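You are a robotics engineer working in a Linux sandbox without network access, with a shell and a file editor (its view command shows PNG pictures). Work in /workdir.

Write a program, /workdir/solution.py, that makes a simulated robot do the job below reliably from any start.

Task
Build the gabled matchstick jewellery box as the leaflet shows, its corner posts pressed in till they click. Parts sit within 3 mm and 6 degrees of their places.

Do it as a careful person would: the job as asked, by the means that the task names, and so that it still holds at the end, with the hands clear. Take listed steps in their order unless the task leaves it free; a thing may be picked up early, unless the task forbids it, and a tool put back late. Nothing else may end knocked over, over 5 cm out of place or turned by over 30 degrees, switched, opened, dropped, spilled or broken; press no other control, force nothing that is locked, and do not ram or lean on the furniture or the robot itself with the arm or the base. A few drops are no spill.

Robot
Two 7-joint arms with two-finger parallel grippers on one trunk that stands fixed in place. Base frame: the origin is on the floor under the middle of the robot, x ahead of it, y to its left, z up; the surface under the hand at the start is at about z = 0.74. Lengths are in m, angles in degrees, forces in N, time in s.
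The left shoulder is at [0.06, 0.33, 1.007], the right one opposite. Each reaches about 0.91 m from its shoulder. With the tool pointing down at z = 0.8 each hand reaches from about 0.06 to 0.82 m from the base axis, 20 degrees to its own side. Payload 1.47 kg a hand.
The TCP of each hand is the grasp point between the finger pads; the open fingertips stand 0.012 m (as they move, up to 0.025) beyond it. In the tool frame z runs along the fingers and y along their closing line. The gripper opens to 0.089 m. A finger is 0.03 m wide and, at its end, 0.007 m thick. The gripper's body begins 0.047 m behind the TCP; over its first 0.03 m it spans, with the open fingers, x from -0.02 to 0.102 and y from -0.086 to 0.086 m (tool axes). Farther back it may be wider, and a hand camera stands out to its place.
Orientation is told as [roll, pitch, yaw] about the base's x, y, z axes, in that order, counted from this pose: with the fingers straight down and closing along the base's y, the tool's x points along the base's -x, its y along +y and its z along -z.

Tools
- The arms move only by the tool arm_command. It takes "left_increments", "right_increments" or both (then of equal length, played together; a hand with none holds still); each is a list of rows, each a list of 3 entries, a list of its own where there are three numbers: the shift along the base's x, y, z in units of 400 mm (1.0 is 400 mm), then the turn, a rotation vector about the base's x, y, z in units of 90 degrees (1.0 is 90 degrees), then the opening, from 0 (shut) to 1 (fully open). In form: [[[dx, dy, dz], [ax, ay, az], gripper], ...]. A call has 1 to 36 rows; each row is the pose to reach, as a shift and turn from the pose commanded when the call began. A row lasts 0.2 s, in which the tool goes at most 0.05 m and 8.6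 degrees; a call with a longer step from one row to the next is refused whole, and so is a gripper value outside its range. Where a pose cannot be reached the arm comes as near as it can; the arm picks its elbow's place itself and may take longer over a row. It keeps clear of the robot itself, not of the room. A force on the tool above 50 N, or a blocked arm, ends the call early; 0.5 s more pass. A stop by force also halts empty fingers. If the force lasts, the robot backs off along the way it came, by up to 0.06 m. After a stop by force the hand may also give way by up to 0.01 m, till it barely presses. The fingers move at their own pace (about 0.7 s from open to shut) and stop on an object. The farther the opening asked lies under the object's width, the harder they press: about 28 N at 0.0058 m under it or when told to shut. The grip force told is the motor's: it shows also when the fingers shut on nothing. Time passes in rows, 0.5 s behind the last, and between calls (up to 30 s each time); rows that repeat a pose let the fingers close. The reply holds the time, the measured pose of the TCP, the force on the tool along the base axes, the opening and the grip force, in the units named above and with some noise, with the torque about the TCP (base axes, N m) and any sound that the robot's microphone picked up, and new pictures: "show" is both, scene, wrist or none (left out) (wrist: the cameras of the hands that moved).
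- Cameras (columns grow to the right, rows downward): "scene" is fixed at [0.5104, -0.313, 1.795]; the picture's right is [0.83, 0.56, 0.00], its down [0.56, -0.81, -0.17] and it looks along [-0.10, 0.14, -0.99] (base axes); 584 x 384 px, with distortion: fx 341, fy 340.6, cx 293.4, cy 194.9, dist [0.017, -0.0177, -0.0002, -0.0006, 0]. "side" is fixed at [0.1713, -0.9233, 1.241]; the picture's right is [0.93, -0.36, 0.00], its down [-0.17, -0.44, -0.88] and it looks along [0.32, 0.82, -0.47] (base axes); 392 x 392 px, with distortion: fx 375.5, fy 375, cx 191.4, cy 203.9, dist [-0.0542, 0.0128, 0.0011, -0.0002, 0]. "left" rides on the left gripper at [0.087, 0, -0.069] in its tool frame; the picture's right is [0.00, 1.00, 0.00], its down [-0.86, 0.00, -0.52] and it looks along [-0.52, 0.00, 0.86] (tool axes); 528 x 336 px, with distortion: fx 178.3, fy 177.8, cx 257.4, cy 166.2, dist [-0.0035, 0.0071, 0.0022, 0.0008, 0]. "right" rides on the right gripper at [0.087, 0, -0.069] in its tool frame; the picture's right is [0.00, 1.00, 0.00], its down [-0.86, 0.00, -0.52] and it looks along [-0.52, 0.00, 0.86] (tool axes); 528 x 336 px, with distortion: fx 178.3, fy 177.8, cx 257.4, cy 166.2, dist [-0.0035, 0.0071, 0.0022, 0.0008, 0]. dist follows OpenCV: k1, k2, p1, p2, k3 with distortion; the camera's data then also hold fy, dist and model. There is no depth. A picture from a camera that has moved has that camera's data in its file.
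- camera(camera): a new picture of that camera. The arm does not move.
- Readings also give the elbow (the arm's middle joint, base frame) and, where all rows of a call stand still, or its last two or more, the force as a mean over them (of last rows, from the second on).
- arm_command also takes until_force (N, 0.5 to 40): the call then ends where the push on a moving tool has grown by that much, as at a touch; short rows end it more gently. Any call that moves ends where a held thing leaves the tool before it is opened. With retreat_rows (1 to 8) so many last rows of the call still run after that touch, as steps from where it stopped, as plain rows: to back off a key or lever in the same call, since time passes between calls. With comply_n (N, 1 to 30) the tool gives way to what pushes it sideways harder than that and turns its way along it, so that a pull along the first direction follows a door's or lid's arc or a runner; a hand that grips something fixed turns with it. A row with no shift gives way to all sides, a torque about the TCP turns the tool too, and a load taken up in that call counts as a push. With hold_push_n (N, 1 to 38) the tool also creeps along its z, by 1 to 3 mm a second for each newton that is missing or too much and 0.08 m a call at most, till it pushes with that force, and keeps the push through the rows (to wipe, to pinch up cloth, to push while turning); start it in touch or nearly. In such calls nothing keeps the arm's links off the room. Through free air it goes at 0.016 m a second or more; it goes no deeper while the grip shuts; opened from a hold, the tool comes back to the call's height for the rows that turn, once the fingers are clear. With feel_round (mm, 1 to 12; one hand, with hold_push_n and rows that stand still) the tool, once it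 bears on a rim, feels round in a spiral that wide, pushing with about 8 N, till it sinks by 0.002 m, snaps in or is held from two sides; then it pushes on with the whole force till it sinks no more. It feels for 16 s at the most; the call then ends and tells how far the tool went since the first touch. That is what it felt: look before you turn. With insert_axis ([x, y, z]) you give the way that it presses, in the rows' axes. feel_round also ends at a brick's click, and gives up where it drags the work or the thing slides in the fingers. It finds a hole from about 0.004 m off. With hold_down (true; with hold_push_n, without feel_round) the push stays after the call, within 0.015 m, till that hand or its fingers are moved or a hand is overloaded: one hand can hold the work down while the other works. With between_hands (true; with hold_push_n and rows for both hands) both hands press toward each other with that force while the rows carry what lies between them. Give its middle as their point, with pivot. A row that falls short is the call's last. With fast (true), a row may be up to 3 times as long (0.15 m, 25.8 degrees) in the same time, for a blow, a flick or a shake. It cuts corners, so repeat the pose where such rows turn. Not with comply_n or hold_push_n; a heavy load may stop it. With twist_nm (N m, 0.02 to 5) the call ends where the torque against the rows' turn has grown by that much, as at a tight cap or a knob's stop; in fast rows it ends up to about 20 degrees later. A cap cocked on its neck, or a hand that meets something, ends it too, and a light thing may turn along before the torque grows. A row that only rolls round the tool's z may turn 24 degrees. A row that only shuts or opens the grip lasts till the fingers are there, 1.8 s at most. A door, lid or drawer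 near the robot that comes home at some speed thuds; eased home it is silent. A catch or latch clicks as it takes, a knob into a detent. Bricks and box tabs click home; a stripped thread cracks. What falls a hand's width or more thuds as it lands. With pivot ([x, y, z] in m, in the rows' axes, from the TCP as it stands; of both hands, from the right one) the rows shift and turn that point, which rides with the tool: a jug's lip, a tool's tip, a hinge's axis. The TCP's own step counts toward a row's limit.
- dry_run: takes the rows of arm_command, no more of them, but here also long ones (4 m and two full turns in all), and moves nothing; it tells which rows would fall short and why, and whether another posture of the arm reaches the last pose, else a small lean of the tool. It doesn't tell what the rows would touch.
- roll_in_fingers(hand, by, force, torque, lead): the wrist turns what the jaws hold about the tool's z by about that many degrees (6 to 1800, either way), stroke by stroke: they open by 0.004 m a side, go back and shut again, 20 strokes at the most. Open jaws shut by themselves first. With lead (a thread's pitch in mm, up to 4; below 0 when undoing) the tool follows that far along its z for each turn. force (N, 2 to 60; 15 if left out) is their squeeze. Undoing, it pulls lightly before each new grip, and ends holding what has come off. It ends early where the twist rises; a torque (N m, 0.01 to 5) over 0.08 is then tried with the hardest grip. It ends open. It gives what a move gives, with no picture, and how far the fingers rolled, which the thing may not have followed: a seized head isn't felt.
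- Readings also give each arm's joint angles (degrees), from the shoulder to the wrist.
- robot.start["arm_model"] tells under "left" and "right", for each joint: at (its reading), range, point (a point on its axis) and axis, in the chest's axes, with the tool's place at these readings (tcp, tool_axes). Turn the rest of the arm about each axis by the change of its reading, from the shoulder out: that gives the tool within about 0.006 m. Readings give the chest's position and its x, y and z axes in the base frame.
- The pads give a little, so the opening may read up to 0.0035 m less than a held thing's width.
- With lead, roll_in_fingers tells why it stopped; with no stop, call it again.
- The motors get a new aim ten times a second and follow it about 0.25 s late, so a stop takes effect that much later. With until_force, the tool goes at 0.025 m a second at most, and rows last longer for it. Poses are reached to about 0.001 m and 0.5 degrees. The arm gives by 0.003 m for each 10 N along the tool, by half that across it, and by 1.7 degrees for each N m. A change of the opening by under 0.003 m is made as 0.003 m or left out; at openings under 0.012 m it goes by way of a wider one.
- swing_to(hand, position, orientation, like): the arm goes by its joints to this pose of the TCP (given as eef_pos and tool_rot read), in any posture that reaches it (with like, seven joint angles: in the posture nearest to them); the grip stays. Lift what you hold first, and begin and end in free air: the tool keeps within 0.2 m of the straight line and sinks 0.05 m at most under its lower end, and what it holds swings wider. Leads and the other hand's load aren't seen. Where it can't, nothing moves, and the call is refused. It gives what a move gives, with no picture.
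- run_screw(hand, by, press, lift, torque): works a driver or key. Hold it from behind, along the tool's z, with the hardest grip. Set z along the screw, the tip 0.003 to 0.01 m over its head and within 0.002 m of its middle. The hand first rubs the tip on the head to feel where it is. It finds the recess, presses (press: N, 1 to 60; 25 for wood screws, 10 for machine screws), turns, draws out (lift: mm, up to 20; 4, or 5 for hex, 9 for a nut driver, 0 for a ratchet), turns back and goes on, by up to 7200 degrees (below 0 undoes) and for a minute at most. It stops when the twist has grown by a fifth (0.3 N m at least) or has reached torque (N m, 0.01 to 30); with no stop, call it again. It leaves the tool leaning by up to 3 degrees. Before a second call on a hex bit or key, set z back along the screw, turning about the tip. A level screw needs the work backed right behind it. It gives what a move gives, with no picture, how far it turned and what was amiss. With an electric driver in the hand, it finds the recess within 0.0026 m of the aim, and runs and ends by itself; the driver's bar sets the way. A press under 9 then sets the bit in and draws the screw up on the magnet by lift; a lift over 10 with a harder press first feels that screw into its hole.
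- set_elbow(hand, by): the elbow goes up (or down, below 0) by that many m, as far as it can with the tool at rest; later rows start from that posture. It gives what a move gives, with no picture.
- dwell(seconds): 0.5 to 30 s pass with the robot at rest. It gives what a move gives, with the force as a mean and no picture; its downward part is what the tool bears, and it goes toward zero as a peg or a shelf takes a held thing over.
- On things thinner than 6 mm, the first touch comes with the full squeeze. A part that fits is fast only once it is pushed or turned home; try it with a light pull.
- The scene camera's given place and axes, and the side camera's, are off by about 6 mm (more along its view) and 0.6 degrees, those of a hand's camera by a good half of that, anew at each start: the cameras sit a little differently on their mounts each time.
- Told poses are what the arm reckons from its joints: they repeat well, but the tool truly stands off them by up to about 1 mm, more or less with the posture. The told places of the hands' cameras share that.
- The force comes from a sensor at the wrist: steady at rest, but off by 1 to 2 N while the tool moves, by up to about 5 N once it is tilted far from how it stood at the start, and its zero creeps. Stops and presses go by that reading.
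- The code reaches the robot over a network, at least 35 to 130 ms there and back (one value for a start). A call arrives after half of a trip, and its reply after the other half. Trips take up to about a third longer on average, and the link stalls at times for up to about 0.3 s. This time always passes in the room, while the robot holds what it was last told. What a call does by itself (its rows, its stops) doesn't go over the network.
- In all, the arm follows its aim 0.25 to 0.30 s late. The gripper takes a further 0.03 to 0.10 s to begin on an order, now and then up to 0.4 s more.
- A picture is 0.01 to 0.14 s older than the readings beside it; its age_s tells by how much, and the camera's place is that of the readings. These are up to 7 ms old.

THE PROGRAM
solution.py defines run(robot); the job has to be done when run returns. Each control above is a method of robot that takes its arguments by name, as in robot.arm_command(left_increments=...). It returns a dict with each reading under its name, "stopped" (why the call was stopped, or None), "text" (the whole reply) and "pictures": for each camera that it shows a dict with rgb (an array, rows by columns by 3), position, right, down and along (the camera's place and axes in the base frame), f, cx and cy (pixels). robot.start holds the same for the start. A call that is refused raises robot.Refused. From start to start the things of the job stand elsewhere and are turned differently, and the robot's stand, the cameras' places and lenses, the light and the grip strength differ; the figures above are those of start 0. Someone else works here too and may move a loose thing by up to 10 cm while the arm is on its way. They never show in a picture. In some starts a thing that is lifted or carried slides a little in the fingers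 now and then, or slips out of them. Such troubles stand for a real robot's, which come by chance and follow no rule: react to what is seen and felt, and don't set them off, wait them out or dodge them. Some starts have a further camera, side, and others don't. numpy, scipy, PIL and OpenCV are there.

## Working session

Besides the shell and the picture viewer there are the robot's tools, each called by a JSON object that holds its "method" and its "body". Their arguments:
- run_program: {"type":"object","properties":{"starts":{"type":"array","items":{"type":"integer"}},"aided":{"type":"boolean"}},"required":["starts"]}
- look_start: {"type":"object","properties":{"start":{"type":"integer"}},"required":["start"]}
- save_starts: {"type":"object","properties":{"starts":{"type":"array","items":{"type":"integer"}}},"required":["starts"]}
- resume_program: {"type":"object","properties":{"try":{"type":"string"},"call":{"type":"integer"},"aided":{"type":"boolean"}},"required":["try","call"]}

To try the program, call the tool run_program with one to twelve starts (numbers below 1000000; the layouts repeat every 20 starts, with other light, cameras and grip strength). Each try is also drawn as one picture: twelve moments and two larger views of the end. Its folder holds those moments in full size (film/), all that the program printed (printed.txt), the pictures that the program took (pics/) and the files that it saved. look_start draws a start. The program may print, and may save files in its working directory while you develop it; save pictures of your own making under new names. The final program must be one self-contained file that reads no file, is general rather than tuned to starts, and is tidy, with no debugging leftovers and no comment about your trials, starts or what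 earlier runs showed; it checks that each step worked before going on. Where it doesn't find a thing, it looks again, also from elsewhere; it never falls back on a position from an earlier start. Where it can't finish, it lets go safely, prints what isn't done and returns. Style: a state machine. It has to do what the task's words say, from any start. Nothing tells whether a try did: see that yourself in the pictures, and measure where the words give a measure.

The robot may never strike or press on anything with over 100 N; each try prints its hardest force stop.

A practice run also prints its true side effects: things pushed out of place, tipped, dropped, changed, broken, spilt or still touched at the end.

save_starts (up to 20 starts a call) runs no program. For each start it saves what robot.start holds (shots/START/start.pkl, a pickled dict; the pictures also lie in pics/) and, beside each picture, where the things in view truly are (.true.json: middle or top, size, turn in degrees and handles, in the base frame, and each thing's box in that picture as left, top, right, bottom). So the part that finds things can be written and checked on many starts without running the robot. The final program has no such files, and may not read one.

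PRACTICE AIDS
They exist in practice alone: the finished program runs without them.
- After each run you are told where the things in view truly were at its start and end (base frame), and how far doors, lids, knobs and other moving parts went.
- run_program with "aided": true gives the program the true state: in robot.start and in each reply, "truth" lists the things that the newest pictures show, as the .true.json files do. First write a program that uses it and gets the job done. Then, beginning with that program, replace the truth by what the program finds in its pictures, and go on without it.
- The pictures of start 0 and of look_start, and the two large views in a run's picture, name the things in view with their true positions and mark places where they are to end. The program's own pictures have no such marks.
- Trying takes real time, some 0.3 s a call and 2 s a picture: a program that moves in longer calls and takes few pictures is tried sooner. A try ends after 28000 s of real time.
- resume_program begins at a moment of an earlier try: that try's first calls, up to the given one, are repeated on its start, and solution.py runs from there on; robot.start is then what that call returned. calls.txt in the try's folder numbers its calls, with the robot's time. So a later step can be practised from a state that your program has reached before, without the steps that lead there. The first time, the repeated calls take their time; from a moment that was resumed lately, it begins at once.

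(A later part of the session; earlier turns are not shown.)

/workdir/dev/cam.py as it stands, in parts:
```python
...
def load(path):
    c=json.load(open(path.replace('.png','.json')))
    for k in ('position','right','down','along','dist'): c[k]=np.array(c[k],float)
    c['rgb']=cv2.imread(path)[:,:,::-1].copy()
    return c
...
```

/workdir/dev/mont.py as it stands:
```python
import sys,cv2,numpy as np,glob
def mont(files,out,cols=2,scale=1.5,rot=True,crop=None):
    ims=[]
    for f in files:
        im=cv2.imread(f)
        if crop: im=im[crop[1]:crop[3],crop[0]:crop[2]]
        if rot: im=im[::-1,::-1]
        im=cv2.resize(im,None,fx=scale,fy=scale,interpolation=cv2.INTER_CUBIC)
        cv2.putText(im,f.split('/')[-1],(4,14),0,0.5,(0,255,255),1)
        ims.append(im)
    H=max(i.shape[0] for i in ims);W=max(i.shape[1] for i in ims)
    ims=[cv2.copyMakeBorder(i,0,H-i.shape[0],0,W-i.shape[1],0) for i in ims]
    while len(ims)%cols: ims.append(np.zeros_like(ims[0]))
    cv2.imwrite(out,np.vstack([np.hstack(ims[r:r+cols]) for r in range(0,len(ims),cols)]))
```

View /workdir/v/a.png

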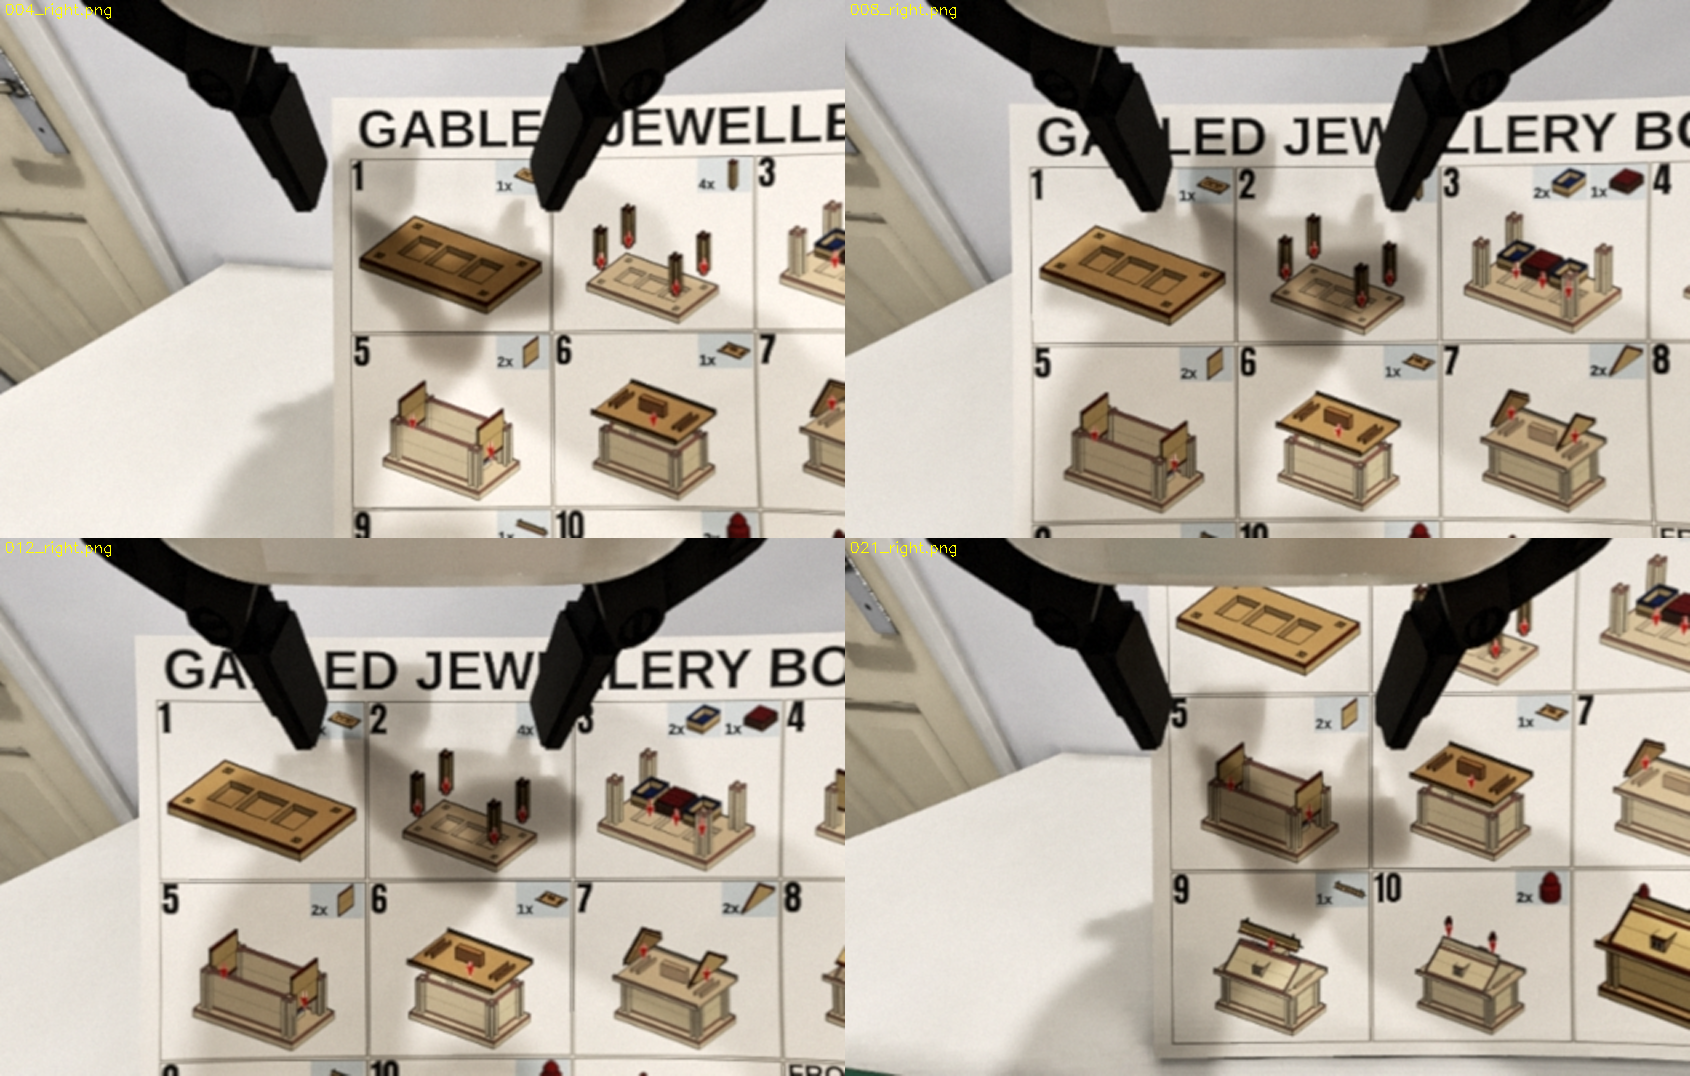

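```bash
cd /workdir && cat > dev/kin.py <<'EOF'
import numpy as np, pickle
from scipy.spatial.transform import Rotation as Rot
from scipy.optimize import least_squares
R0=np.diag([-1.,1.,-1.])
def ori(roll=0,pitch=0,yaw=0): return Rot.from_euler('xyz',[roll,pitch,yaw],degrees=True).as_matrix()@R0
class Kin:
    def __init__(s,start,hand):
        m=start['arm_model'][hand]
        s.at=np.array(m['at']);s.rng=np.array(m['range']);s.pt=np.array(m['point'])+start['chest position'];s.ax=np.array(m['axis']);s.ax/=np.linalg.norm(s.ax,axis=1,keepdims=True)
        s.tcp=np.array(m['tcp'])+start['chest position'];s.T=np.array(m['tool_axes']).T
    def fk(s,q,all=False):
        Rs=Rot.from_rotvec(s.ax*np.radians(np.array(q)-s.at)[:,None]).as_matrix()
        R=np.eye(3);t=np.zeros(3);P=[];A=[]
        for i in range(7):
            P.append(R@s.pt[i]+t);A.append(R@s.ax[i])
            t=t+R@(s.pt[i]-Rs[i]@s.pt[i]);R=R@Rs[i]
        if all: return R@s.tcp+t,R@s.T,np.array(P),np.array(A)
        return R@s.tcp+t,R@s.T
    def ik(s,p,R,q0,n=60):
        q=np.array(q0,float)
        for i in range(n):
            pp,RR,P,A=s.fk(q,True)
            e=np.r_[p-pp,0.3*Rot.from_matrix(R@RR.T).as_rotvec()]
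            if np.linalg.norm(e)<1e-5:break
            J=np.r_[np.cross(A,pp-P).T,0.3*A.T]
            dq=J.T@np.linalg.solve(J@J.T+1e-4*np.eye(6),e)
            dq*=min(1,0.3/np.abs(dq).max())
            q=q+np.degrees(dq)
        return q,np.linalg.norm(e)
EOF
python3 -c "
import sys;sys.path.insert(0,'dev')
from kin import *
np.set_printoptions(precision=3,suppress=True)
st=pickle.load(open('shots/0/start.pkl','rb'))
for h in ('left','right'):
    k=Kin(st,h)
    p,R,P,A=k.fk([0]*7,True);print(h,p,R,P,A,sep='\n')
    for q in ([0,0,0,90,0,90,0],[0,30,0,60,0,30,0]):
        p,R=k.fk(q);print(q,p,Rot.from_matrix(R@R0).as_euler('xyz',degrees=True))
k=Kin(st,'right')
p,R=k.fk([-49.9, 69.4, 134.1, 78.9, -54.1, 152.9, -54.0]);print(p,Rot.from_matrix(R@R0).as_euler('xyz',degrees=True))
"

```

```text
left
[-0.041  0.33   1.889]
[[-1.  0.  0.]
 [-0. -1. -0.]
 [ 0. -0.  1.]]
[[ 0.06   0.33   1.007]
 [ 0.06   0.33   1.007]
 [ 0.06   0.33   1.3  ]
 [ 0.113  0.33   1.3  ]
 [ 0.035  0.33   1.643]
 [ 0.035  0.33   1.643]
 [-0.041  0.33   1.74 ]]
[[ 0.  0. -1.]
 [-0.  1.  0.]
 [-0. -0. -1.]
 [-0.  1. -0.]
 [-0.  0. -1.]
 [-0.  1.  0.]
 [-0.  0. -1.]]
[0, 0, 0, 90, 0, 90, 0] [0.531 0.33  1.131] [  0.001  -0.002 179.998]
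[0, 30, 0, 60, 0, 30, 0] [0.846 0.33  1.255] [  0.004  59.998 180.   ]
right
[-0.041 -0.33   1.889]
[[-1.  0. -0.]
 [-0. -1. -0.]
 [-0. -0.  1.]]
[[ 0.06  -0.33   1.007]
 [ 0.06  -0.33   1.007]
 [ 0.06  -0.33   1.3  ]
 [ 0.113 -0.33   1.3  ]
 [ 0.035 -0.33   1.643]
 [ 0.035 -0.33   1.643]
 [-0.041 -0.33   1.74 ]]
[[ 0.  0.  1.]
 [ 0.  1.  0.]
 [ 0. -0.  1.]
 [-0.  1. -0.]
 [-0. -0.  1.]
 [-0.  1. -0.]
 [-0. -0.  1.]]
[0, 0, 0, 90, 0, 90, 0] [ 0.531 -0.33   1.131] [   0.006    0.002 -180.   ]
[0, 30, 0, 60, 0, 30, 0] [ 0.846 -0.33   1.255] [ -0.002  60.002 179.997]
[ 0.423 -0.366  1.152] [-20.573   0.67  -66.559]
```

```bash
cd /workdir && cat > dev/lib0.py <<'EOF'
import numpy as np, cv2, time, json
from scipy.spatial.transform import Rotation as Rot
np.set_printoptions(precision=4,suppress=True,linewidth=160)
R0=np.diag([-1.,1.,-1.])
def ori(roll=0,pitch=0,yaw=0): return Rot.from_euler('xyz',[roll,pitch,yaw],degrees=True).as_matrix()@R0
CAM=np.array([0.087,0,-0.069])
class Arm:
    def __init__(s,robot,name):
        s.robot=robot;s.name=name;s.last=robot.start;s.e=None;s.sync();s.g=min(1,s.last[name+'_width']/0.089)
    def sync(s):
        s.p=s.pos().copy();s.R=s.rot().copy()
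        e=np.array(s.last[s.name+'_tool_rot'],float);q=s.q()
        ref=180+q[0]+q[2]-q[6] if s.name=='right' else 180-q[0]-q[2]+q[6]
        if s.e is not None: ref=s.e[2]
        e[2]+=360*round((ref-e[2])/360);s.e=e
    def q(s): return np.array(s.last[s.name+'_joint angles'],float)
    def pos(s): return np.array(s.last[s.name+'_eef_pos'],float)
    def rot(s): return ori(*s.last[s.name+'_tool_rot'])
    def force(s): return np.array(s.last[s.name+'_contact_force'],float)
    def width(s): return s.last[s.name+'_width']
    def move(s,p=None,e=None,w=None,step=0.045,turn=8.0,hold=0,**kw):
        p=s.p if p is None else np.array(p,float);e=s.e if e is None else np.array(e,float)
        if w is not None: s.g=float(np.clip(w/0.089,0,1))
        while True:
            d=p-s.p;de=e-s.e
            n=max(1,int(np.ceil(max(np.linalg.norm(d)/step,np.linalg.norm(de)/turn)-1e-9)))
            m=min(n,36-hold)
            if np.linalg.norm(de)*m/n>170: m=int(170/np.linalg.norm(de)*n)
            rows=[[(d*(i+1)/n/0.4).tolist(),(Rot.from_matrix(ori(*(s.e+de*(i+1)/n))@s.R.T).as_rotvec()/(np.pi/2)).tolist(),s.g] for i in range(m)]
            if m==n: rows+=[rows[-1]]*hold
            s.last=s.robot.arm_command(**{s.name+'_increments':rows},**kw)
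            s.p=s.p+d*m/n;s.e=s.e+de*m/n;s.R=ori(*s.e)
            if s.last['stopped'] or 'out of reach' in s.last['text']:
                if not s.last['stopped']: print([l for l in s.last['text'].split('\n') if 'reach' in l])
                s.sync();return s.last
            if m==n: return s.last
    def shot(s): return s.robot.camera(camera=s.name)['pictures'][s.name]
    def camto(s,c,e,**kw):
        r=s.move(np.array(c)-ori(*e)@CAM,e,**kw)
        print('camto',np.round(c,3),e,'err',np.round((s.pos()-s.p)*1000,1),s.q(),r['stopped'])
        return r
    def view(s,c,e,safe,zmin):
        t=np.array(c)-ori(*e)@CAM
        t[2]=max(t[2],zmin)
        s.move([s.p[0],s.p[1],max(safe,s.p[2])])
        s.move([t[0],t[1],max(safe,t[2])],e)
        s.camto(t+ori(*e)@CAM,e,hold=1);return s.shot()
EOF
cat > dev/exp2.py <<'EOF'
def run(robot):
    L=Arm(robot,'left');Rr=Arm(robot,'right')
    print(L.e,Rr.e)
    L.move([0.35,0.35,1.05],[0,0,180]);print(L.q())
    Rr.move([0.45,-0.25,1.05],[0,0,180]);print(Rr.q())
    bl=np.array([0.677,0.069,0.74]);br=np.array([0.741,-0.351,0.74]);tl=np.array([0.828,0.093,1.0])
    u=br-bl;v=tl-bl;n=np.cross(u,v);n/=np.linalg.norm(n)
    if n[0]>0:n=-n
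    e=[0,62,188.7]
    Rr.move([0.65,-0.2,1.0],e)
    for fu,fv in [(0.875,0.80),(0.625,0.80),(0.375,0.8),(0.625,0.51),(0.875,0.51),(0.875,0.33),(0.625,0.33),(0.25,0.36)]:
        Rr.camto(bl+u*fu+v*fv+n*0.103,e,hold=1);Rr.shot()
    Rr.move([0.55,-0.25,0.98]);Rr.move([0.5,-0.3,0.95],[0,0,180])
    for x,y,z,pitch,yaw,zm in [(0.59,-0.125,0.88,10,180,0.8),(0.535,-0.2,0.85,0,270,0.79),(0.47,-0.125,0.89,0,180,0.805),(0.42,-0.06,0.85,0,270,0.805),(0.415,-0.32,0.82,-25,90,0.79),(0.53,-0.35,0.86,0,180,0.79),(0.487,-0.45,0.81,-25,90,0.79),(0.56,-0.45,0.86,0,270,0.8),(0.57,-0.58,0.81,-35,90,0.8),(0.69,-0.49,0.80,-30,180,0.8),(0.44,-0.27,0.86,0,180,0.79),(0.42,-0.40,0.85,0,180,0.79),(0.36,-0.56,0.79,-25,90,0.79)]:
        Rr.view([x,y,z],[0,pitch,yaw],0.88,zm)
    Rr.move([0.4,-0.35,1.0],[0,0,180])
    for x,y,z,pitch,yaw,zm in [(0.39,0.195,0.92,0,180,0.85),(0.373,0.26,0.92,0,270,0.85),(0.373,0.02,0.85,-40,90,0.855),(0.28,0.12,0.84,-40,-20+360,0.855),(0.50,0.15,0.92,0,180,0.85),(0.62,0.15,0.92,0,180,0.845),(0.5,0.31,0.85,-35,270,0.85),(0.5,0.0,0.85,-35,90,0.85)]:
        L.view([x,y,z],[0,pitch,yaw],0.95,zm)
    print(L.last['text'])
EOF
cat dev/lib0.py dev/exp2.py > solution.py
```

```text
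(no output)
```

{"method": "run_program", "body": {"starts": [0], "aided": true}}

```text
start 0: the program ran to its end; ended at 171 s after 114 calls; force stops 0; side effects: none; picture: runs/004_start0/film.png
truly, at the start (base frame, m): ring cushion middle [0.393, -0.268, 0.763], turned 94.0 degrees; earring dish middle [0.375, -0.364, 0.763], turned -22.0 degrees; earring dish middle [0.34, -0.436, 0.763], turned 144.0 degrees; long wall middle [0.627, 0.145, 0.788], turned -90.0 degrees; long wall middle [0.58, 0.145, 0.788], turned -90.0 degrees; end wall middle [0.533, 0.2, 0.788], turned -90.0 degrees; end wall middle [0.533, 0.09, 0.788], turned -90.0 degrees; lid board middle [0.412, -0.125, 0.769], turned -90.0 degrees; gable end middle [0.432, 0.15, 0.778], turned -90.0 degrees; gable end middle [0.484, 0.15, 0.778], turned 90.0 degrees; roof panel middle [0.487, -0.35, 0.762], turned -90.0 degrees; roof panel middle [0.599, -0.35, 0.762], turned 90.0 degrees; ridge middle [0.562, -0.493, 0.769], turned 0.0 degrees; finial middle [0.327, -0.501, 0.752], turned -144.0 degrees; finial middle [0.416, -0.445, 0.762], turned -168.0 degrees; corner post middle [0.373, 0.245, 0.794], turned -90.0 degrees
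truly, at the end (base frame, m): ring cushion middle [0.373, -0.105, 0.763], turned 98.0 degrees; earring dish middle [0.363, -0.202, 0.763], turned -17.0 degrees; earring dish middle [0.334, -0.277, 0.763], turned 148.0 degrees; long wall middle [0.57, 0.326, 0.788], turned -85.0 degrees; long wall middle [0.523, 0.322, 0.788], turned -85.0 degrees; end wall middle [0.472, 0.373, 0.788], turned -85.0 degrees; end wall middle [0.481, 0.263, 0.788], turned -85.0 degrees; lid board middle [0.381, 0.039, 0.769], turned -85.0 degrees; gable end middle [0.379, 0.315, 0.778], turned -85.0 degrees; gable end middle [0.431, 0.32, 0.778], turned 95.0 degrees; roof panel middle [0.474, -0.18, 0.762], turned -85.0 degrees; roof panel middle [0.585, -0.171, 0.762], turned 95.0 degrees; ridge middle [0.56, -0.317, 0.769], turned 5.0 degrees; finial middle [0.327, -0.501, 0.752], turned -144.0 degrees; finial middle [0.41, -0.28, 0.763], turned -164.0 degrees; corner post middle [0.312, 0.406, 0.794], turned -85.0 degrees
[ 0.1 -0.3  0.7] [-114.5   -9.   113.3  146.2   15.9   31.2  -14.7] None
camto [ 0.487 -0.45   0.816] [0, -25, 90] err [0.2 0.4 0.1] [-135.2  -27.1  121.2  129.7   58.1   60.    36.2] None
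camto [ 0.56  -0.45   0.869] [0, 0, 270] err [ 0.  -0.1 -0.1] [-159.6  -37.   132.1  109.4   35.6   49.7 -136. ] None
camto [ 0.57 -0.58  0.81] [0, -35, 90] err [0.3 0.3 0.6] [-162.3  -57.3  116.3   94.1   71.8   96.9   26.5] None
camto [ 0.69  -0.49   0.816] [0, -30, 180] err [ 0.1  0.2 -0.1] [-162.4  -67.2  120.6   66.2   37.6   98.4  -36.1] None
camto [ 0.44 -0.27  0.86] [0, 0, 180] err [ 0.1 -0.2  0.9] [-61.  -47.4  81.3 157.8  63.7  54.3 -33.6] None
camto [ 0.42  -0.4    0.859] [0, 0, 180] err [-0.1 -0.3  0.4] [-74.5 -32.   70.2 163.1  49.9  40.7 -49.6] None
camto [ 0.36  -0.56   0.816] [0, -25, 90] err [0.1 0.5 0.8] [-131.5  -26.4   97.4  143.6   52.5   64.8   16. ] None
camto [0.39  0.195 0.92 ] [0, 0, 180] err [-0.3  0.1 -0.1] [ 17.3 -28.7  13.  164.    9.   44.6  22.1] None
camto [0.373 0.26  0.92 ] [0, 0, 270] err [-0.2 -0.1  0. ] [ -6.1 -14.1  33.5 150.5  11.5  42.1 108.1] None
camto [0.373 0.02  0.852] [0, -40, 90] err [-0.3 -0.1 -0.2] [ 22.3  15.4  27.2 121.8 -31.6  80.5 -23.8] None
camto [0.28  0.12  0.852] [0, -40, 340] err [ 0.7  0.2 -0.2] [ -5.    0.9  66.1 160.7  64.1 -28.7 152.4] None
camto [0.5  0.15 0.92] [0, 0, 180] err [-0.3 -0.5 -0.3] [  0.9  -3.7  26.2 141.8   2.3  41.7  25.4] None
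camto [0.62 0.15 0.92] [0, 0, 180] err [ 0.  -0.3 -0.3] [  0.8  16.3  21.1 117.8  -8.1  47.2  26.7] None
camto [0.5   0.31  0.857] [0, -35, 270] err [-0.2 -0.5 -0.2] [ -8.3   9.1  12.  131.3  47.1  48.3  58.6] None
camto [0.5   0.    0.857] [0, -35, 90] err [-0.2 -0.4 -0.5] [ 10.   33.8  35.2  98.4 -42.7  85.3 -28.9] None
clock: 171.0
left_eef_pos: [0.4998, 0.1104, 0.8495]
left_tool_rot: [0.2, -35.2, 90.1]
left_contact_force: [-1.1, 0.6, 1.2]
left_moment: [-0.19, -0.13, -0.1]
left_width: 0.0889
left_grasp_force: 0.1
left_joint angles: [10.0, 33.8, 35.2, 98.4, -42.7, 85.3, -28.9]
left_elbow: [0.2499, 0.2661, 1.2271]
right_eef_pos: [0.4001, -0.35, 1.0003]
right_tool_rot: [0.2, 0.2, 179.9]
right_contact_force: [0.0, 0.2, -0.1]
right_moment: [-0.04, 0.0, 0.01]
right_width: 0.0889
right_grasp_force: 0.0
right_joint angles: [-65.3, -44.0, 47.8, 134.8, 31.5, 79.6, -32.9]
right_elbow: [0.021, -0.1521, 1.2419]
left joints allow a turn about the tool's z of: [160.0, -210.0]
chest position: [0.0001, -0.0001, 1.0071]
chest axes: [[1.0, 0.0, 0.0], [0.0, 1.0, 0.0], [0.0, 0.0, 1.0]]
```

View /workdir/runs/004_start0/film.png

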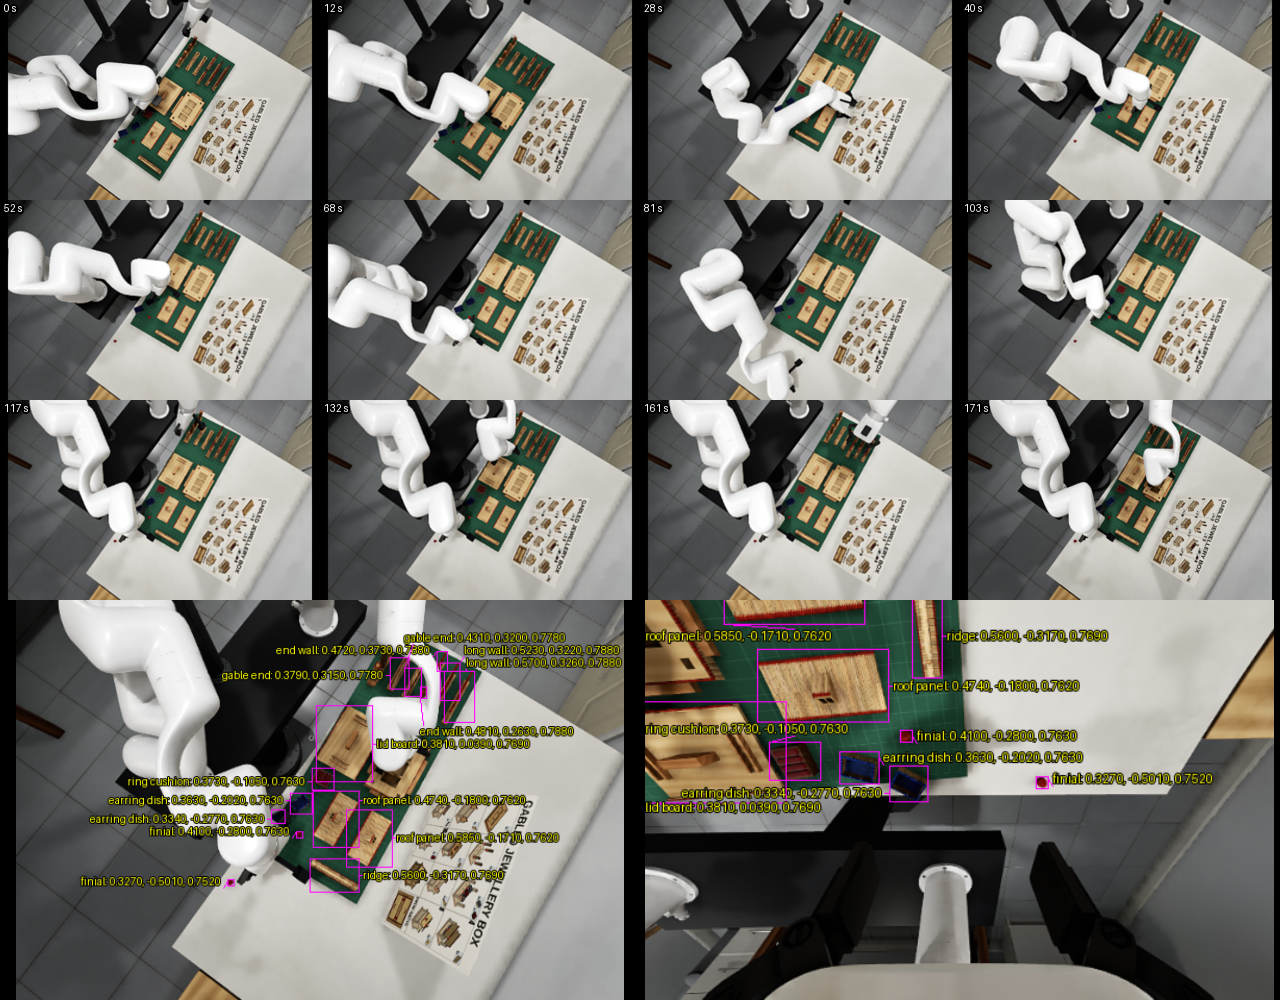

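```bash
cd /workdir && head -22 runs/004_start0/printed.txt; ls runs/004_start0/film; ls runs/004_start0/pics/*.png | xargs -n1 basename | tr '\n' ' '
```

```text
[0. 0. 0.] [  0.   -0.1 360.2]
[  7.9 -37.6  -8.8 135.8  -5.1  81.6   1.6]
[ 40.2 -17.5 -24.8 119.4  -7.3  76.8  18.3]
camto [ 0.766 -0.293  1.   ] [0, 62, 188.7] err [ 0.2 -0.3  0.4] [ -31.    45.4   37.7   88.6 -158.4    8.2  130.8] None
camto [ 0.75  -0.188  1.   ] [0, 62, 188.7] err [-0.1 -0.3  0.6] [ -18.1   41.1   32.9   93.8 -145.4   16.2  127.5] None
camto [ 0.734 -0.083  1.   ] [0, 62, 188.7] err [ 0.3 -0.2 -0.2] [  -6.9   42.2   32.6   93.6 -132.    24.8  119.8] None
camto [ 0.706 -0.195  0.925] [0, 62, 188.7] err [-0.2 -0.1  0.1] [ -21.5   43.4   35.7  105.3 -160.6   27.4  140.4] None
camto [ 0.722 -0.3    0.925] [0, 62, 188.7] err [ 0.2 -0.9  0.3] [ -39.8   49.9   44.7  101.6 -171.6   20.2  136.4] None
camto [ 0.695 -0.304  0.878] [0, 62, 188.7] err [-0.4 -0.3 -0.2] [ -48.2   58.5   50.7  107.7 -175.1   27.5  128.8] None
camto [ 0.679 -0.199  0.878] [0, 62, 188.7] err [ 1.  -3.2  0.4] [ -37.9   57.3   51.2  112.  -165.    37.9  125.9] None
camto [ 0.66  -0.041  0.886] [0, 62, 188.7] err [ 1.1 -3.7 -0.9] [ -19.3   61.2   53.7  107.7 -150.5   51.3  119.9] None
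camto [ 0.59  -0.125  0.883] [0, 10, 180] err [-0.1  0.4  0. ] [-111.4  -22.2  137.8  129.3   22.3   26.7   10.1] None
camto [ 0.535 -0.2    0.859] [0, 0, 270] err [-0.2 -0.3  0.2] [-134.3  -23.2  139.1  126.    24.5   38.5 -102.3] None
camto [ 0.47  -0.125  0.89 ] [0, 0, 180] err [ 0.5 -0.5  0.3] [-112.1    2.   144.3  146.    -2.2   35.6   34. ] None
camto [ 0.42  -0.06   0.874] [0, 0, 270] err [ 0.3 -0.1  0.7] [-104.    -6.6  131.5  142.1    9.1   33.9  -69.8] None
camto [ 0.415 -0.32   0.82 ] [0, -25, 90] err [ 0.6 -0.   0.6] [-108.7   -4.4  118.4  148.6   52.6   37.1   54.9] None
camto [ 0.53 -0.35  0.86] [0, 0, 180] err [ 0.1 -0.3  0.7] [-114.5   -9.   113.3  146.2   15.9   31.2  -14.7] None
camto [ 0.487 -0.45   0.816] [0, -25, 90] err [0.2 0.4 0.1] [-135.2  -27.1  121.2  129.7   58.1   60.    36.2] None
camto [ 0.56  -0.45   0.869] [0, 0, 270] err [ 0.  -0.1 -0.1] [-159.6  -37.   132.1  109.4   35.6   49.7 -136. ] None
camto [ 0.57 -0.58  0.81] [0, -35, 90] err [0.3 0.3 0.6] [-162.3  -57.3  116.3   94.1   71.8   96.9   26.5] None
camto [ 0.69  -0.49   0.816] [0, -30, 180] err [ 0.1  0.2 -0.1] [-162.4  -67.2  120.6   66.2   37.6   98.4  -36.1] None
camto [ 0.44 -0.27  0.86] [0, 0, 180] err [ 0.1 -0.2  0.9] [-61.  -47.4  81.3 157.8  63.7  54.3 -33.6] None
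00_0s.png
01_12s.png
02_28s.png
03_40s.png
04_52s.png
05_68s.png
06_81s.png
07_103s.png
08_117s.png
09_132s.png
10_161s.png
11_171s.png
000_left.png 000_right.png 000_scene.png 000_side.png 010_right.png 012_right.png 014_right.png 017_right.png 019_right.png 021_right.png 023_right.png 026_right.png 033_right.png 038_right.png 043_right.png 048_right.png 055_right.png 060_right.png 065_right.png 071_right.png 077_right.png 082_right.png 087_right.png 091_right.png 096_right.png 102_left.png 107_left.png 113_left.png 119_left.png 124_left.png 128_left.png 133_left.png 139_left.png 
```

```bash
cd /workdir && python3 -c "
import sys;sys.path.insert(0,'dev')
from mont import *
d='runs/004_start0/pics/'
mont([d+f'{i:03d}_right.png' for i in (10,12,14,19,21,23)],'v/a.png',2,2.2,rot=False,crop=(70,40,450,290))
"
```

```text
(no output)
```

View /workdir/v/a.png

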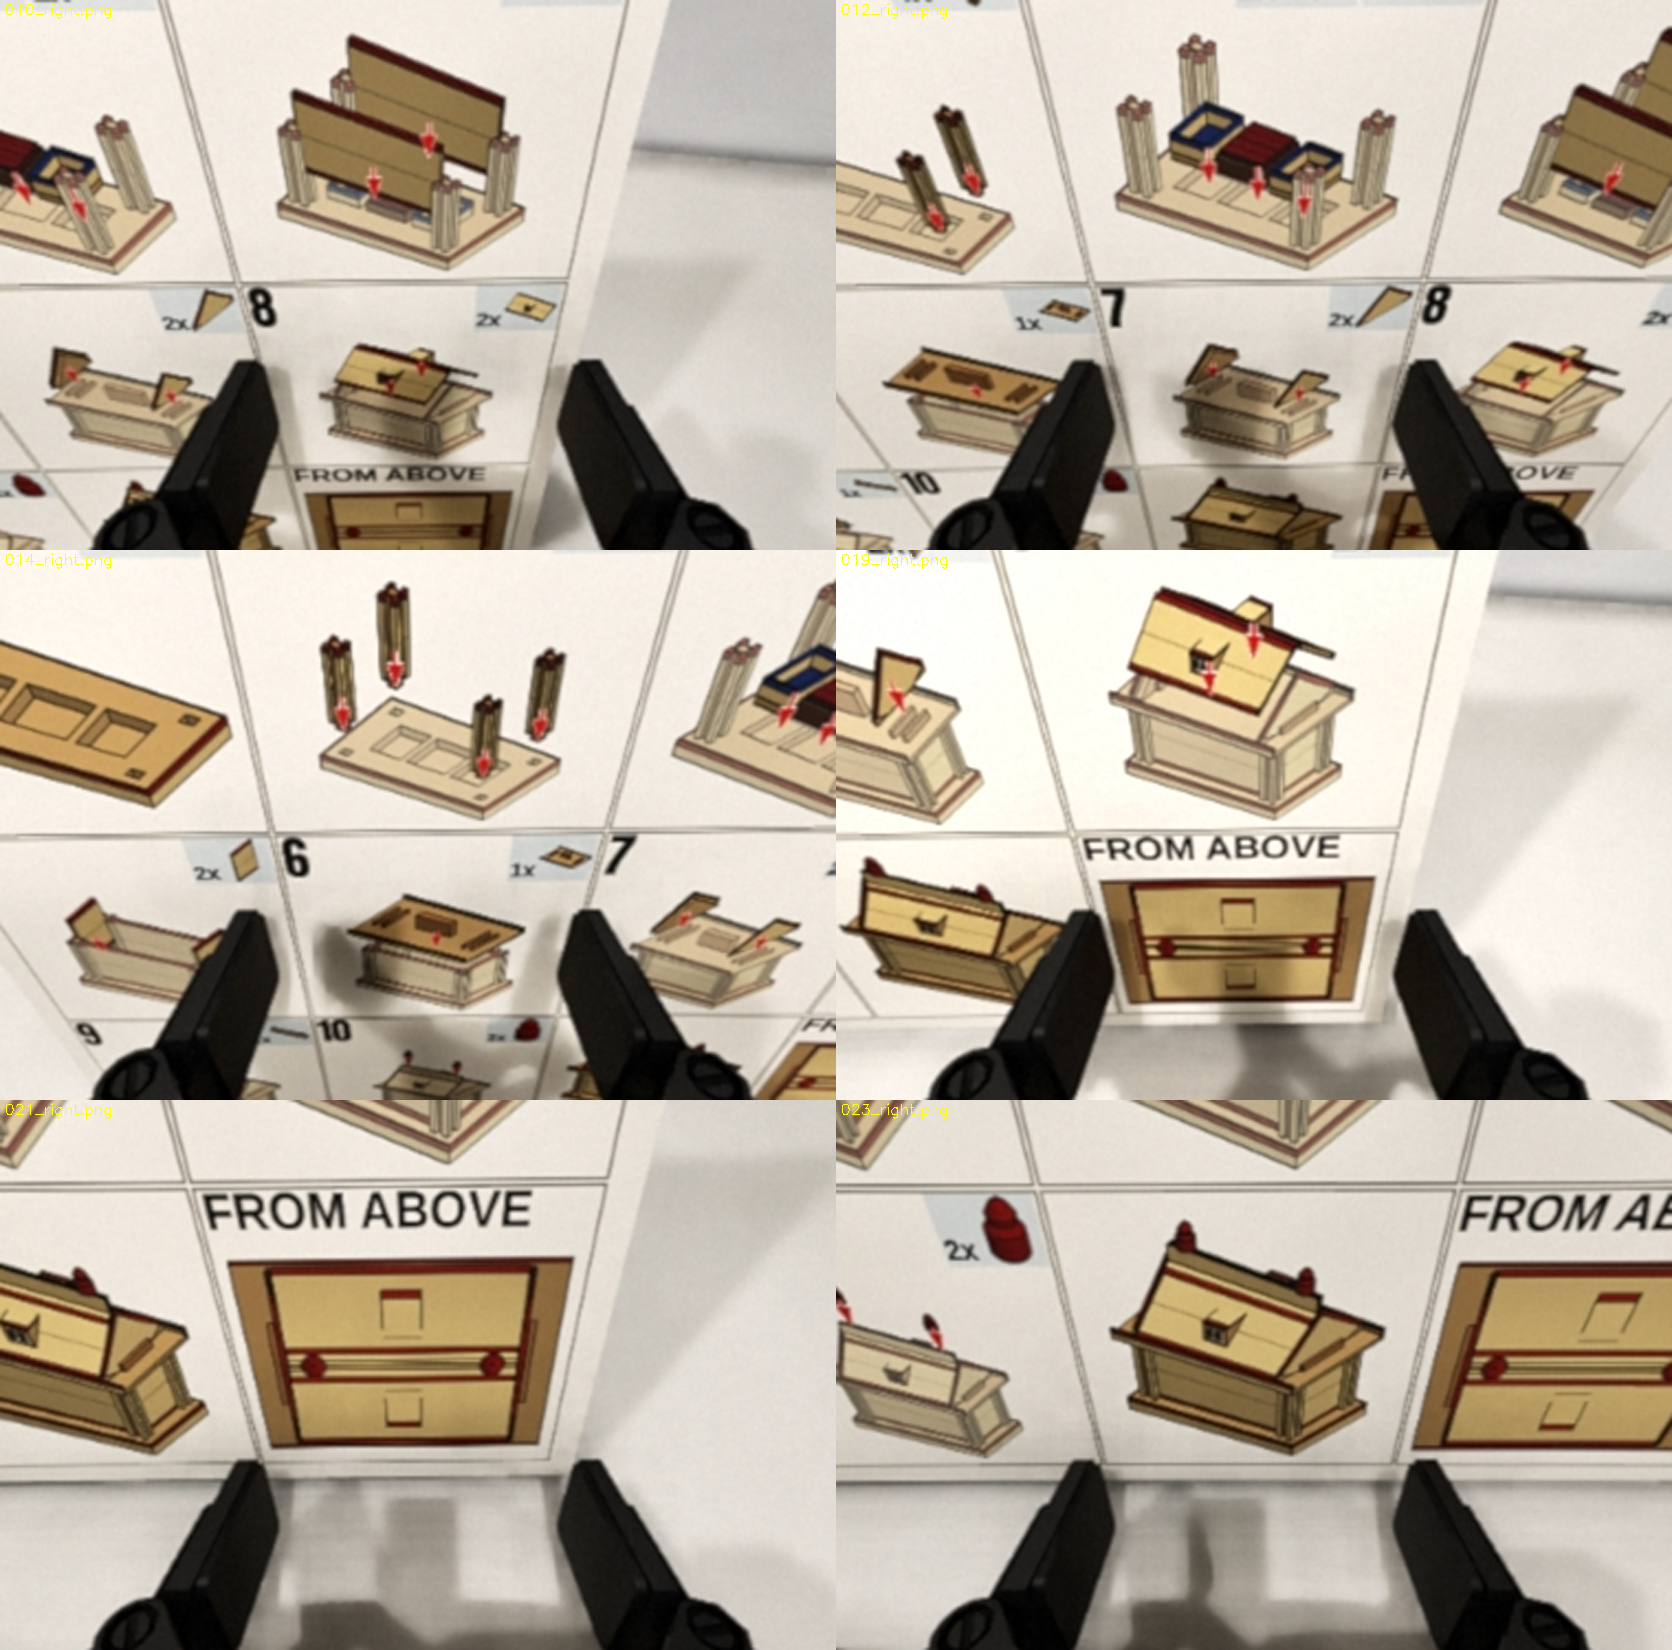

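```bash
cd /workdir && python3 - <<'EOF'
s=open('dev/exp2.py').read()
a=s.index('    bl=np');b=s.index('    for x,y,z,pitch,yaw,zm in [(0.59')
s=s[:a]+s[b:]
open('dev/exp2.py','w').write(s)
EOF
cat dev/lib0.py dev/exp2.py > solution.py
```

```text
(no output)
```

{"method": "run_program", "body": {"starts": [0]}}

```text
start 0: the program ran to its end; ended at 147 s after 95 calls; force stops 0; side effects: none; picture: runs/005_start0/film.png
truly, at the start (base frame, m): ring cushion middle [0.393, -0.268, 0.763], turned 94.0 degrees; earring dish middle [0.375, -0.364, 0.763], turned -22.0 degrees; earring dish middle [0.34, -0.436, 0.763], turned 144.0 degrees; long wall middle [0.627, 0.145, 0.788], turned -90.0 degrees; long wall middle [0.58, 0.145, 0.788], turned -90.0 degrees; end wall middle [0.533, 0.2, 0.788], turned -90.0 degrees; end wall middle [0.533, 0.09, 0.788], turned -90.0 degrees; lid board middle [0.412, -0.125, 0.769], turned -90.0 degrees; gable end middle [0.432, 0.15, 0.778], turned -90.0 degrees; gable end middle [0.484, 0.15, 0.778], turned 90.0 degrees; roof panel middle [0.487, -0.35, 0.762], turned -90.0 degrees; roof panel middle [0.599, -0.35, 0.762], turned 90.0 degrees; ridge middle [0.562, -0.493, 0.769], turned 0.0 degrees; finial middle [0.327, -0.501, 0.752], turned -144.0 degrees; finial middle [0.416, -0.445, 0.762], turned -168.0 degrees; corner post middle [0.373, 0.245, 0.794], turned -90.0 degrees
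truly, at the end (base frame, m): ring cushion middle [0.393, -0.268, 0.763], turned 94.0 degrees; earring dish middle [0.375, -0.364, 0.763], turned -22.0 degrees; earring dish middle [0.34, -0.436, 0.763], turned 144.0 degrees; long wall middle [0.627, 0.145, 0.788], turned -90.0 degrees; long wall middle [0.58, 0.145, 0.788], turned -90.0 degrees; end wall middle [0.533, 0.2, 0.788], turned -90.0 degrees; end wall middle [0.533, 0.09, 0.788], turned -90.0 degrees; lid board middle [0.412, -0.125, 0.769], turned -90.0 degrees; gable end middle [0.432, 0.15, 0.778], turned -90.0 degrees; gable end middle [0.484, 0.15, 0.778], turned 90.0 degrees; roof panel middle [0.487, -0.35, 0.762], turned -90.0 degrees; roof panel middle [0.599, -0.35, 0.762], turned 90.0 degrees; ridge middle [0.562, -0.493, 0.769], turned 0.0 degrees; finial middle [0.327, -0.501, 0.752], turned -144.0 degrees; finial middle [0.416, -0.445, 0.762], turned -168.0 degrees; corner post middle [0.373, 0.245, 0.794], turned -90.0 degrees
3 -0.35  0.86] [0, 0, 180] err [-0.4 -0.2  0. ] [ 29.6   4.  -32.1 146.7   4.   30.   -5.9] None
camto [ 0.487 -0.45   0.816] [0, -25, 90] err [0.  0.2 0. ] [ 22.1  17.3 -34.1 131.4  46.8  50.2  42.8] None
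camto [ 0.56  -0.45   0.869] [0, 0, 270] err [-0.3 -0.2  0.1] [  -4.3   27.7  -19.6  111.    13.1   43.5 -121.3] None
camto [ 0.57 -0.58  0.81] [0, -35, 90] err [-0.4 -0.  -0.4] [  2.3  42.4 -38.1  95.7  54.2  81.3  32.8] None
camto [ 0.69  -0.49   0.816] [0, -30, 180] err [-0.1 -0.1 -0.3] [  3.4  54.6 -28.6  68.1  12.9  90.8 -23.3] None
camto [ 0.44 -0.27  0.86] [0, 0, 180] err [ 0.2 -0.2 -0.2] [ 34.5 -12.  -25.3 163.1 -10.9  28.4  19.5] None
camto [ 0.42  -0.4    0.859] [0, 0, 180] err [0.2 0.1 0.1] [ 21.5 -18.  -41.6 165.8 -24.3  30.2   2.9] None
camto [ 0.36  -0.56   0.816] [0, -25, 90] err [ 0.3 -0.5  0.7] [ 14.5   4.7 -47.7 146.1  31.9  50.1  31.6] None
camto [0.39  0.195 0.92 ] [0, 0, 180] err [ 0.3  0.1 -0.2] [ 18.3 -28.4  11.8 163.9   8.   44.4  22.9] None
camto [0.373 0.26  0.92 ] [0, 0, 270] err [-0.6 -0.3  0. ] [ -6.1 -14.3  33.4 150.6  11.9  42.2 107.7] None
camto [0.373 0.02  0.852] [0, -40, 90] err [ 0.2  0.1 -0.3] [ 22.1  15.2  27.2 122.  -31.5  80.2 -23.9] None
camto [0.28  0.12  0.852] [0, -40, 340] err [ 0.5 -0.2 -0.7] [ -3.    0.8  64.  160.9  63.2 -28.7 153.3] None
camto [0.5  0.15 0.92] [0, 0, 180] err [-0.3 -0.3 -0.4] [  0.5  -3.6  26.6 141.7   2.4  41.8  25.1] None
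camto [0.62 0.15 0.92] [0, 0, 180] err [ 0.  -0.1 -0.4] [  0.4  16.5  21.5 117.7  -8.2  47.4  26.5] None
camto [0.5   0.31  0.857] [0, -35, 270] err [-0.3  0.4 -0.5] [ -8.5   9.1  12.3 131.4  46.9  48.1  58.7] None
camto [0.5   0.    0.857] [0, -35, 90] err [ 0.1  0.4 -0.2] [ 10.1  33.4  35.   98.7 -42.6  84.9 -29.2] None
clock: 147.1
left_eef_pos: [0.5001, 0.1112, 0.8498]
left_tool_rot: [0.1, -35.0, 89.9]
left_contact_force: [-1.1, 0.5, 1.6]
left_moment: [-0.21, -0.13, -0.11]
left_width: 0.0889
left_grasp_force: 0.1
left_joint angles: [10.1, 33.4, 35.0, 98.7, -42.6, 84.9, -29.2]
left_elbow: [0.2488, 0.2659, 1.2279]
right_eef_pos: [0.4001, -0.3499, 1.0005]
right_tool_rot: [0.0, 0.0, 179.9]
right_contact_force: [0.0, 0.2, -0.1]
right_moment: [-0.03, 0.0, 0.0]
right_width: 0.0889
right_grasp_force: 0.1
right_joint angles: [29.7, -30.4, -27.7, 136.3, -14.3, 71.7, 10.1]
right_elbow: [-0.022, -0.405, 1.283]
left joints allow a turn about the tool's z of: [160.0, -210.0]
chest position: [0.0001, -0.0001, 1.0071]
chest axes: [[1.0, 0.0, 0.0], [0.0, 1.0, 0.0], [0.0, 0.0, 1.0]]
```

```bash
cd /workdir && ls runs/005_start0/pics/*.png | xargs -n1 basename | tr '\n' ' '; python3 -c "
import sys;sys.path.insert(0,'dev')
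from mont import *
fs=sorted(glob.glob('runs/005_start0/pics/*_right.png'))[1:]
mont(fs[0:6],'v/a.png',2,2.0,rot=False,crop=(50,0,470,270))
mont(fs[6:12],'v/b.png',2,2.0,rot=False,crop=(50,0,470,270))
fs=fs[12:]+sorted(glob.glob('runs/005_start0/pics/*_left.png'))[1:]
mont(fs[:9],'v/c.png',3,1.5,rot=False,crop=(50,0,470,270))
"
```

```text
000_left.png 000_right.png 000_scene.png 000_side.png 010_right.png 015_right.png 020_right.png 025_right.png 031_right.png 036_right.png 041_right.png 047_right.png 053_right.png 058_right.png 063_right.png 067_right.png 072_right.png 078_left.png 083_left.png 089_left.png 095_left.png 100_left.png 104_left.png 109_left.png 115_left.png 
```

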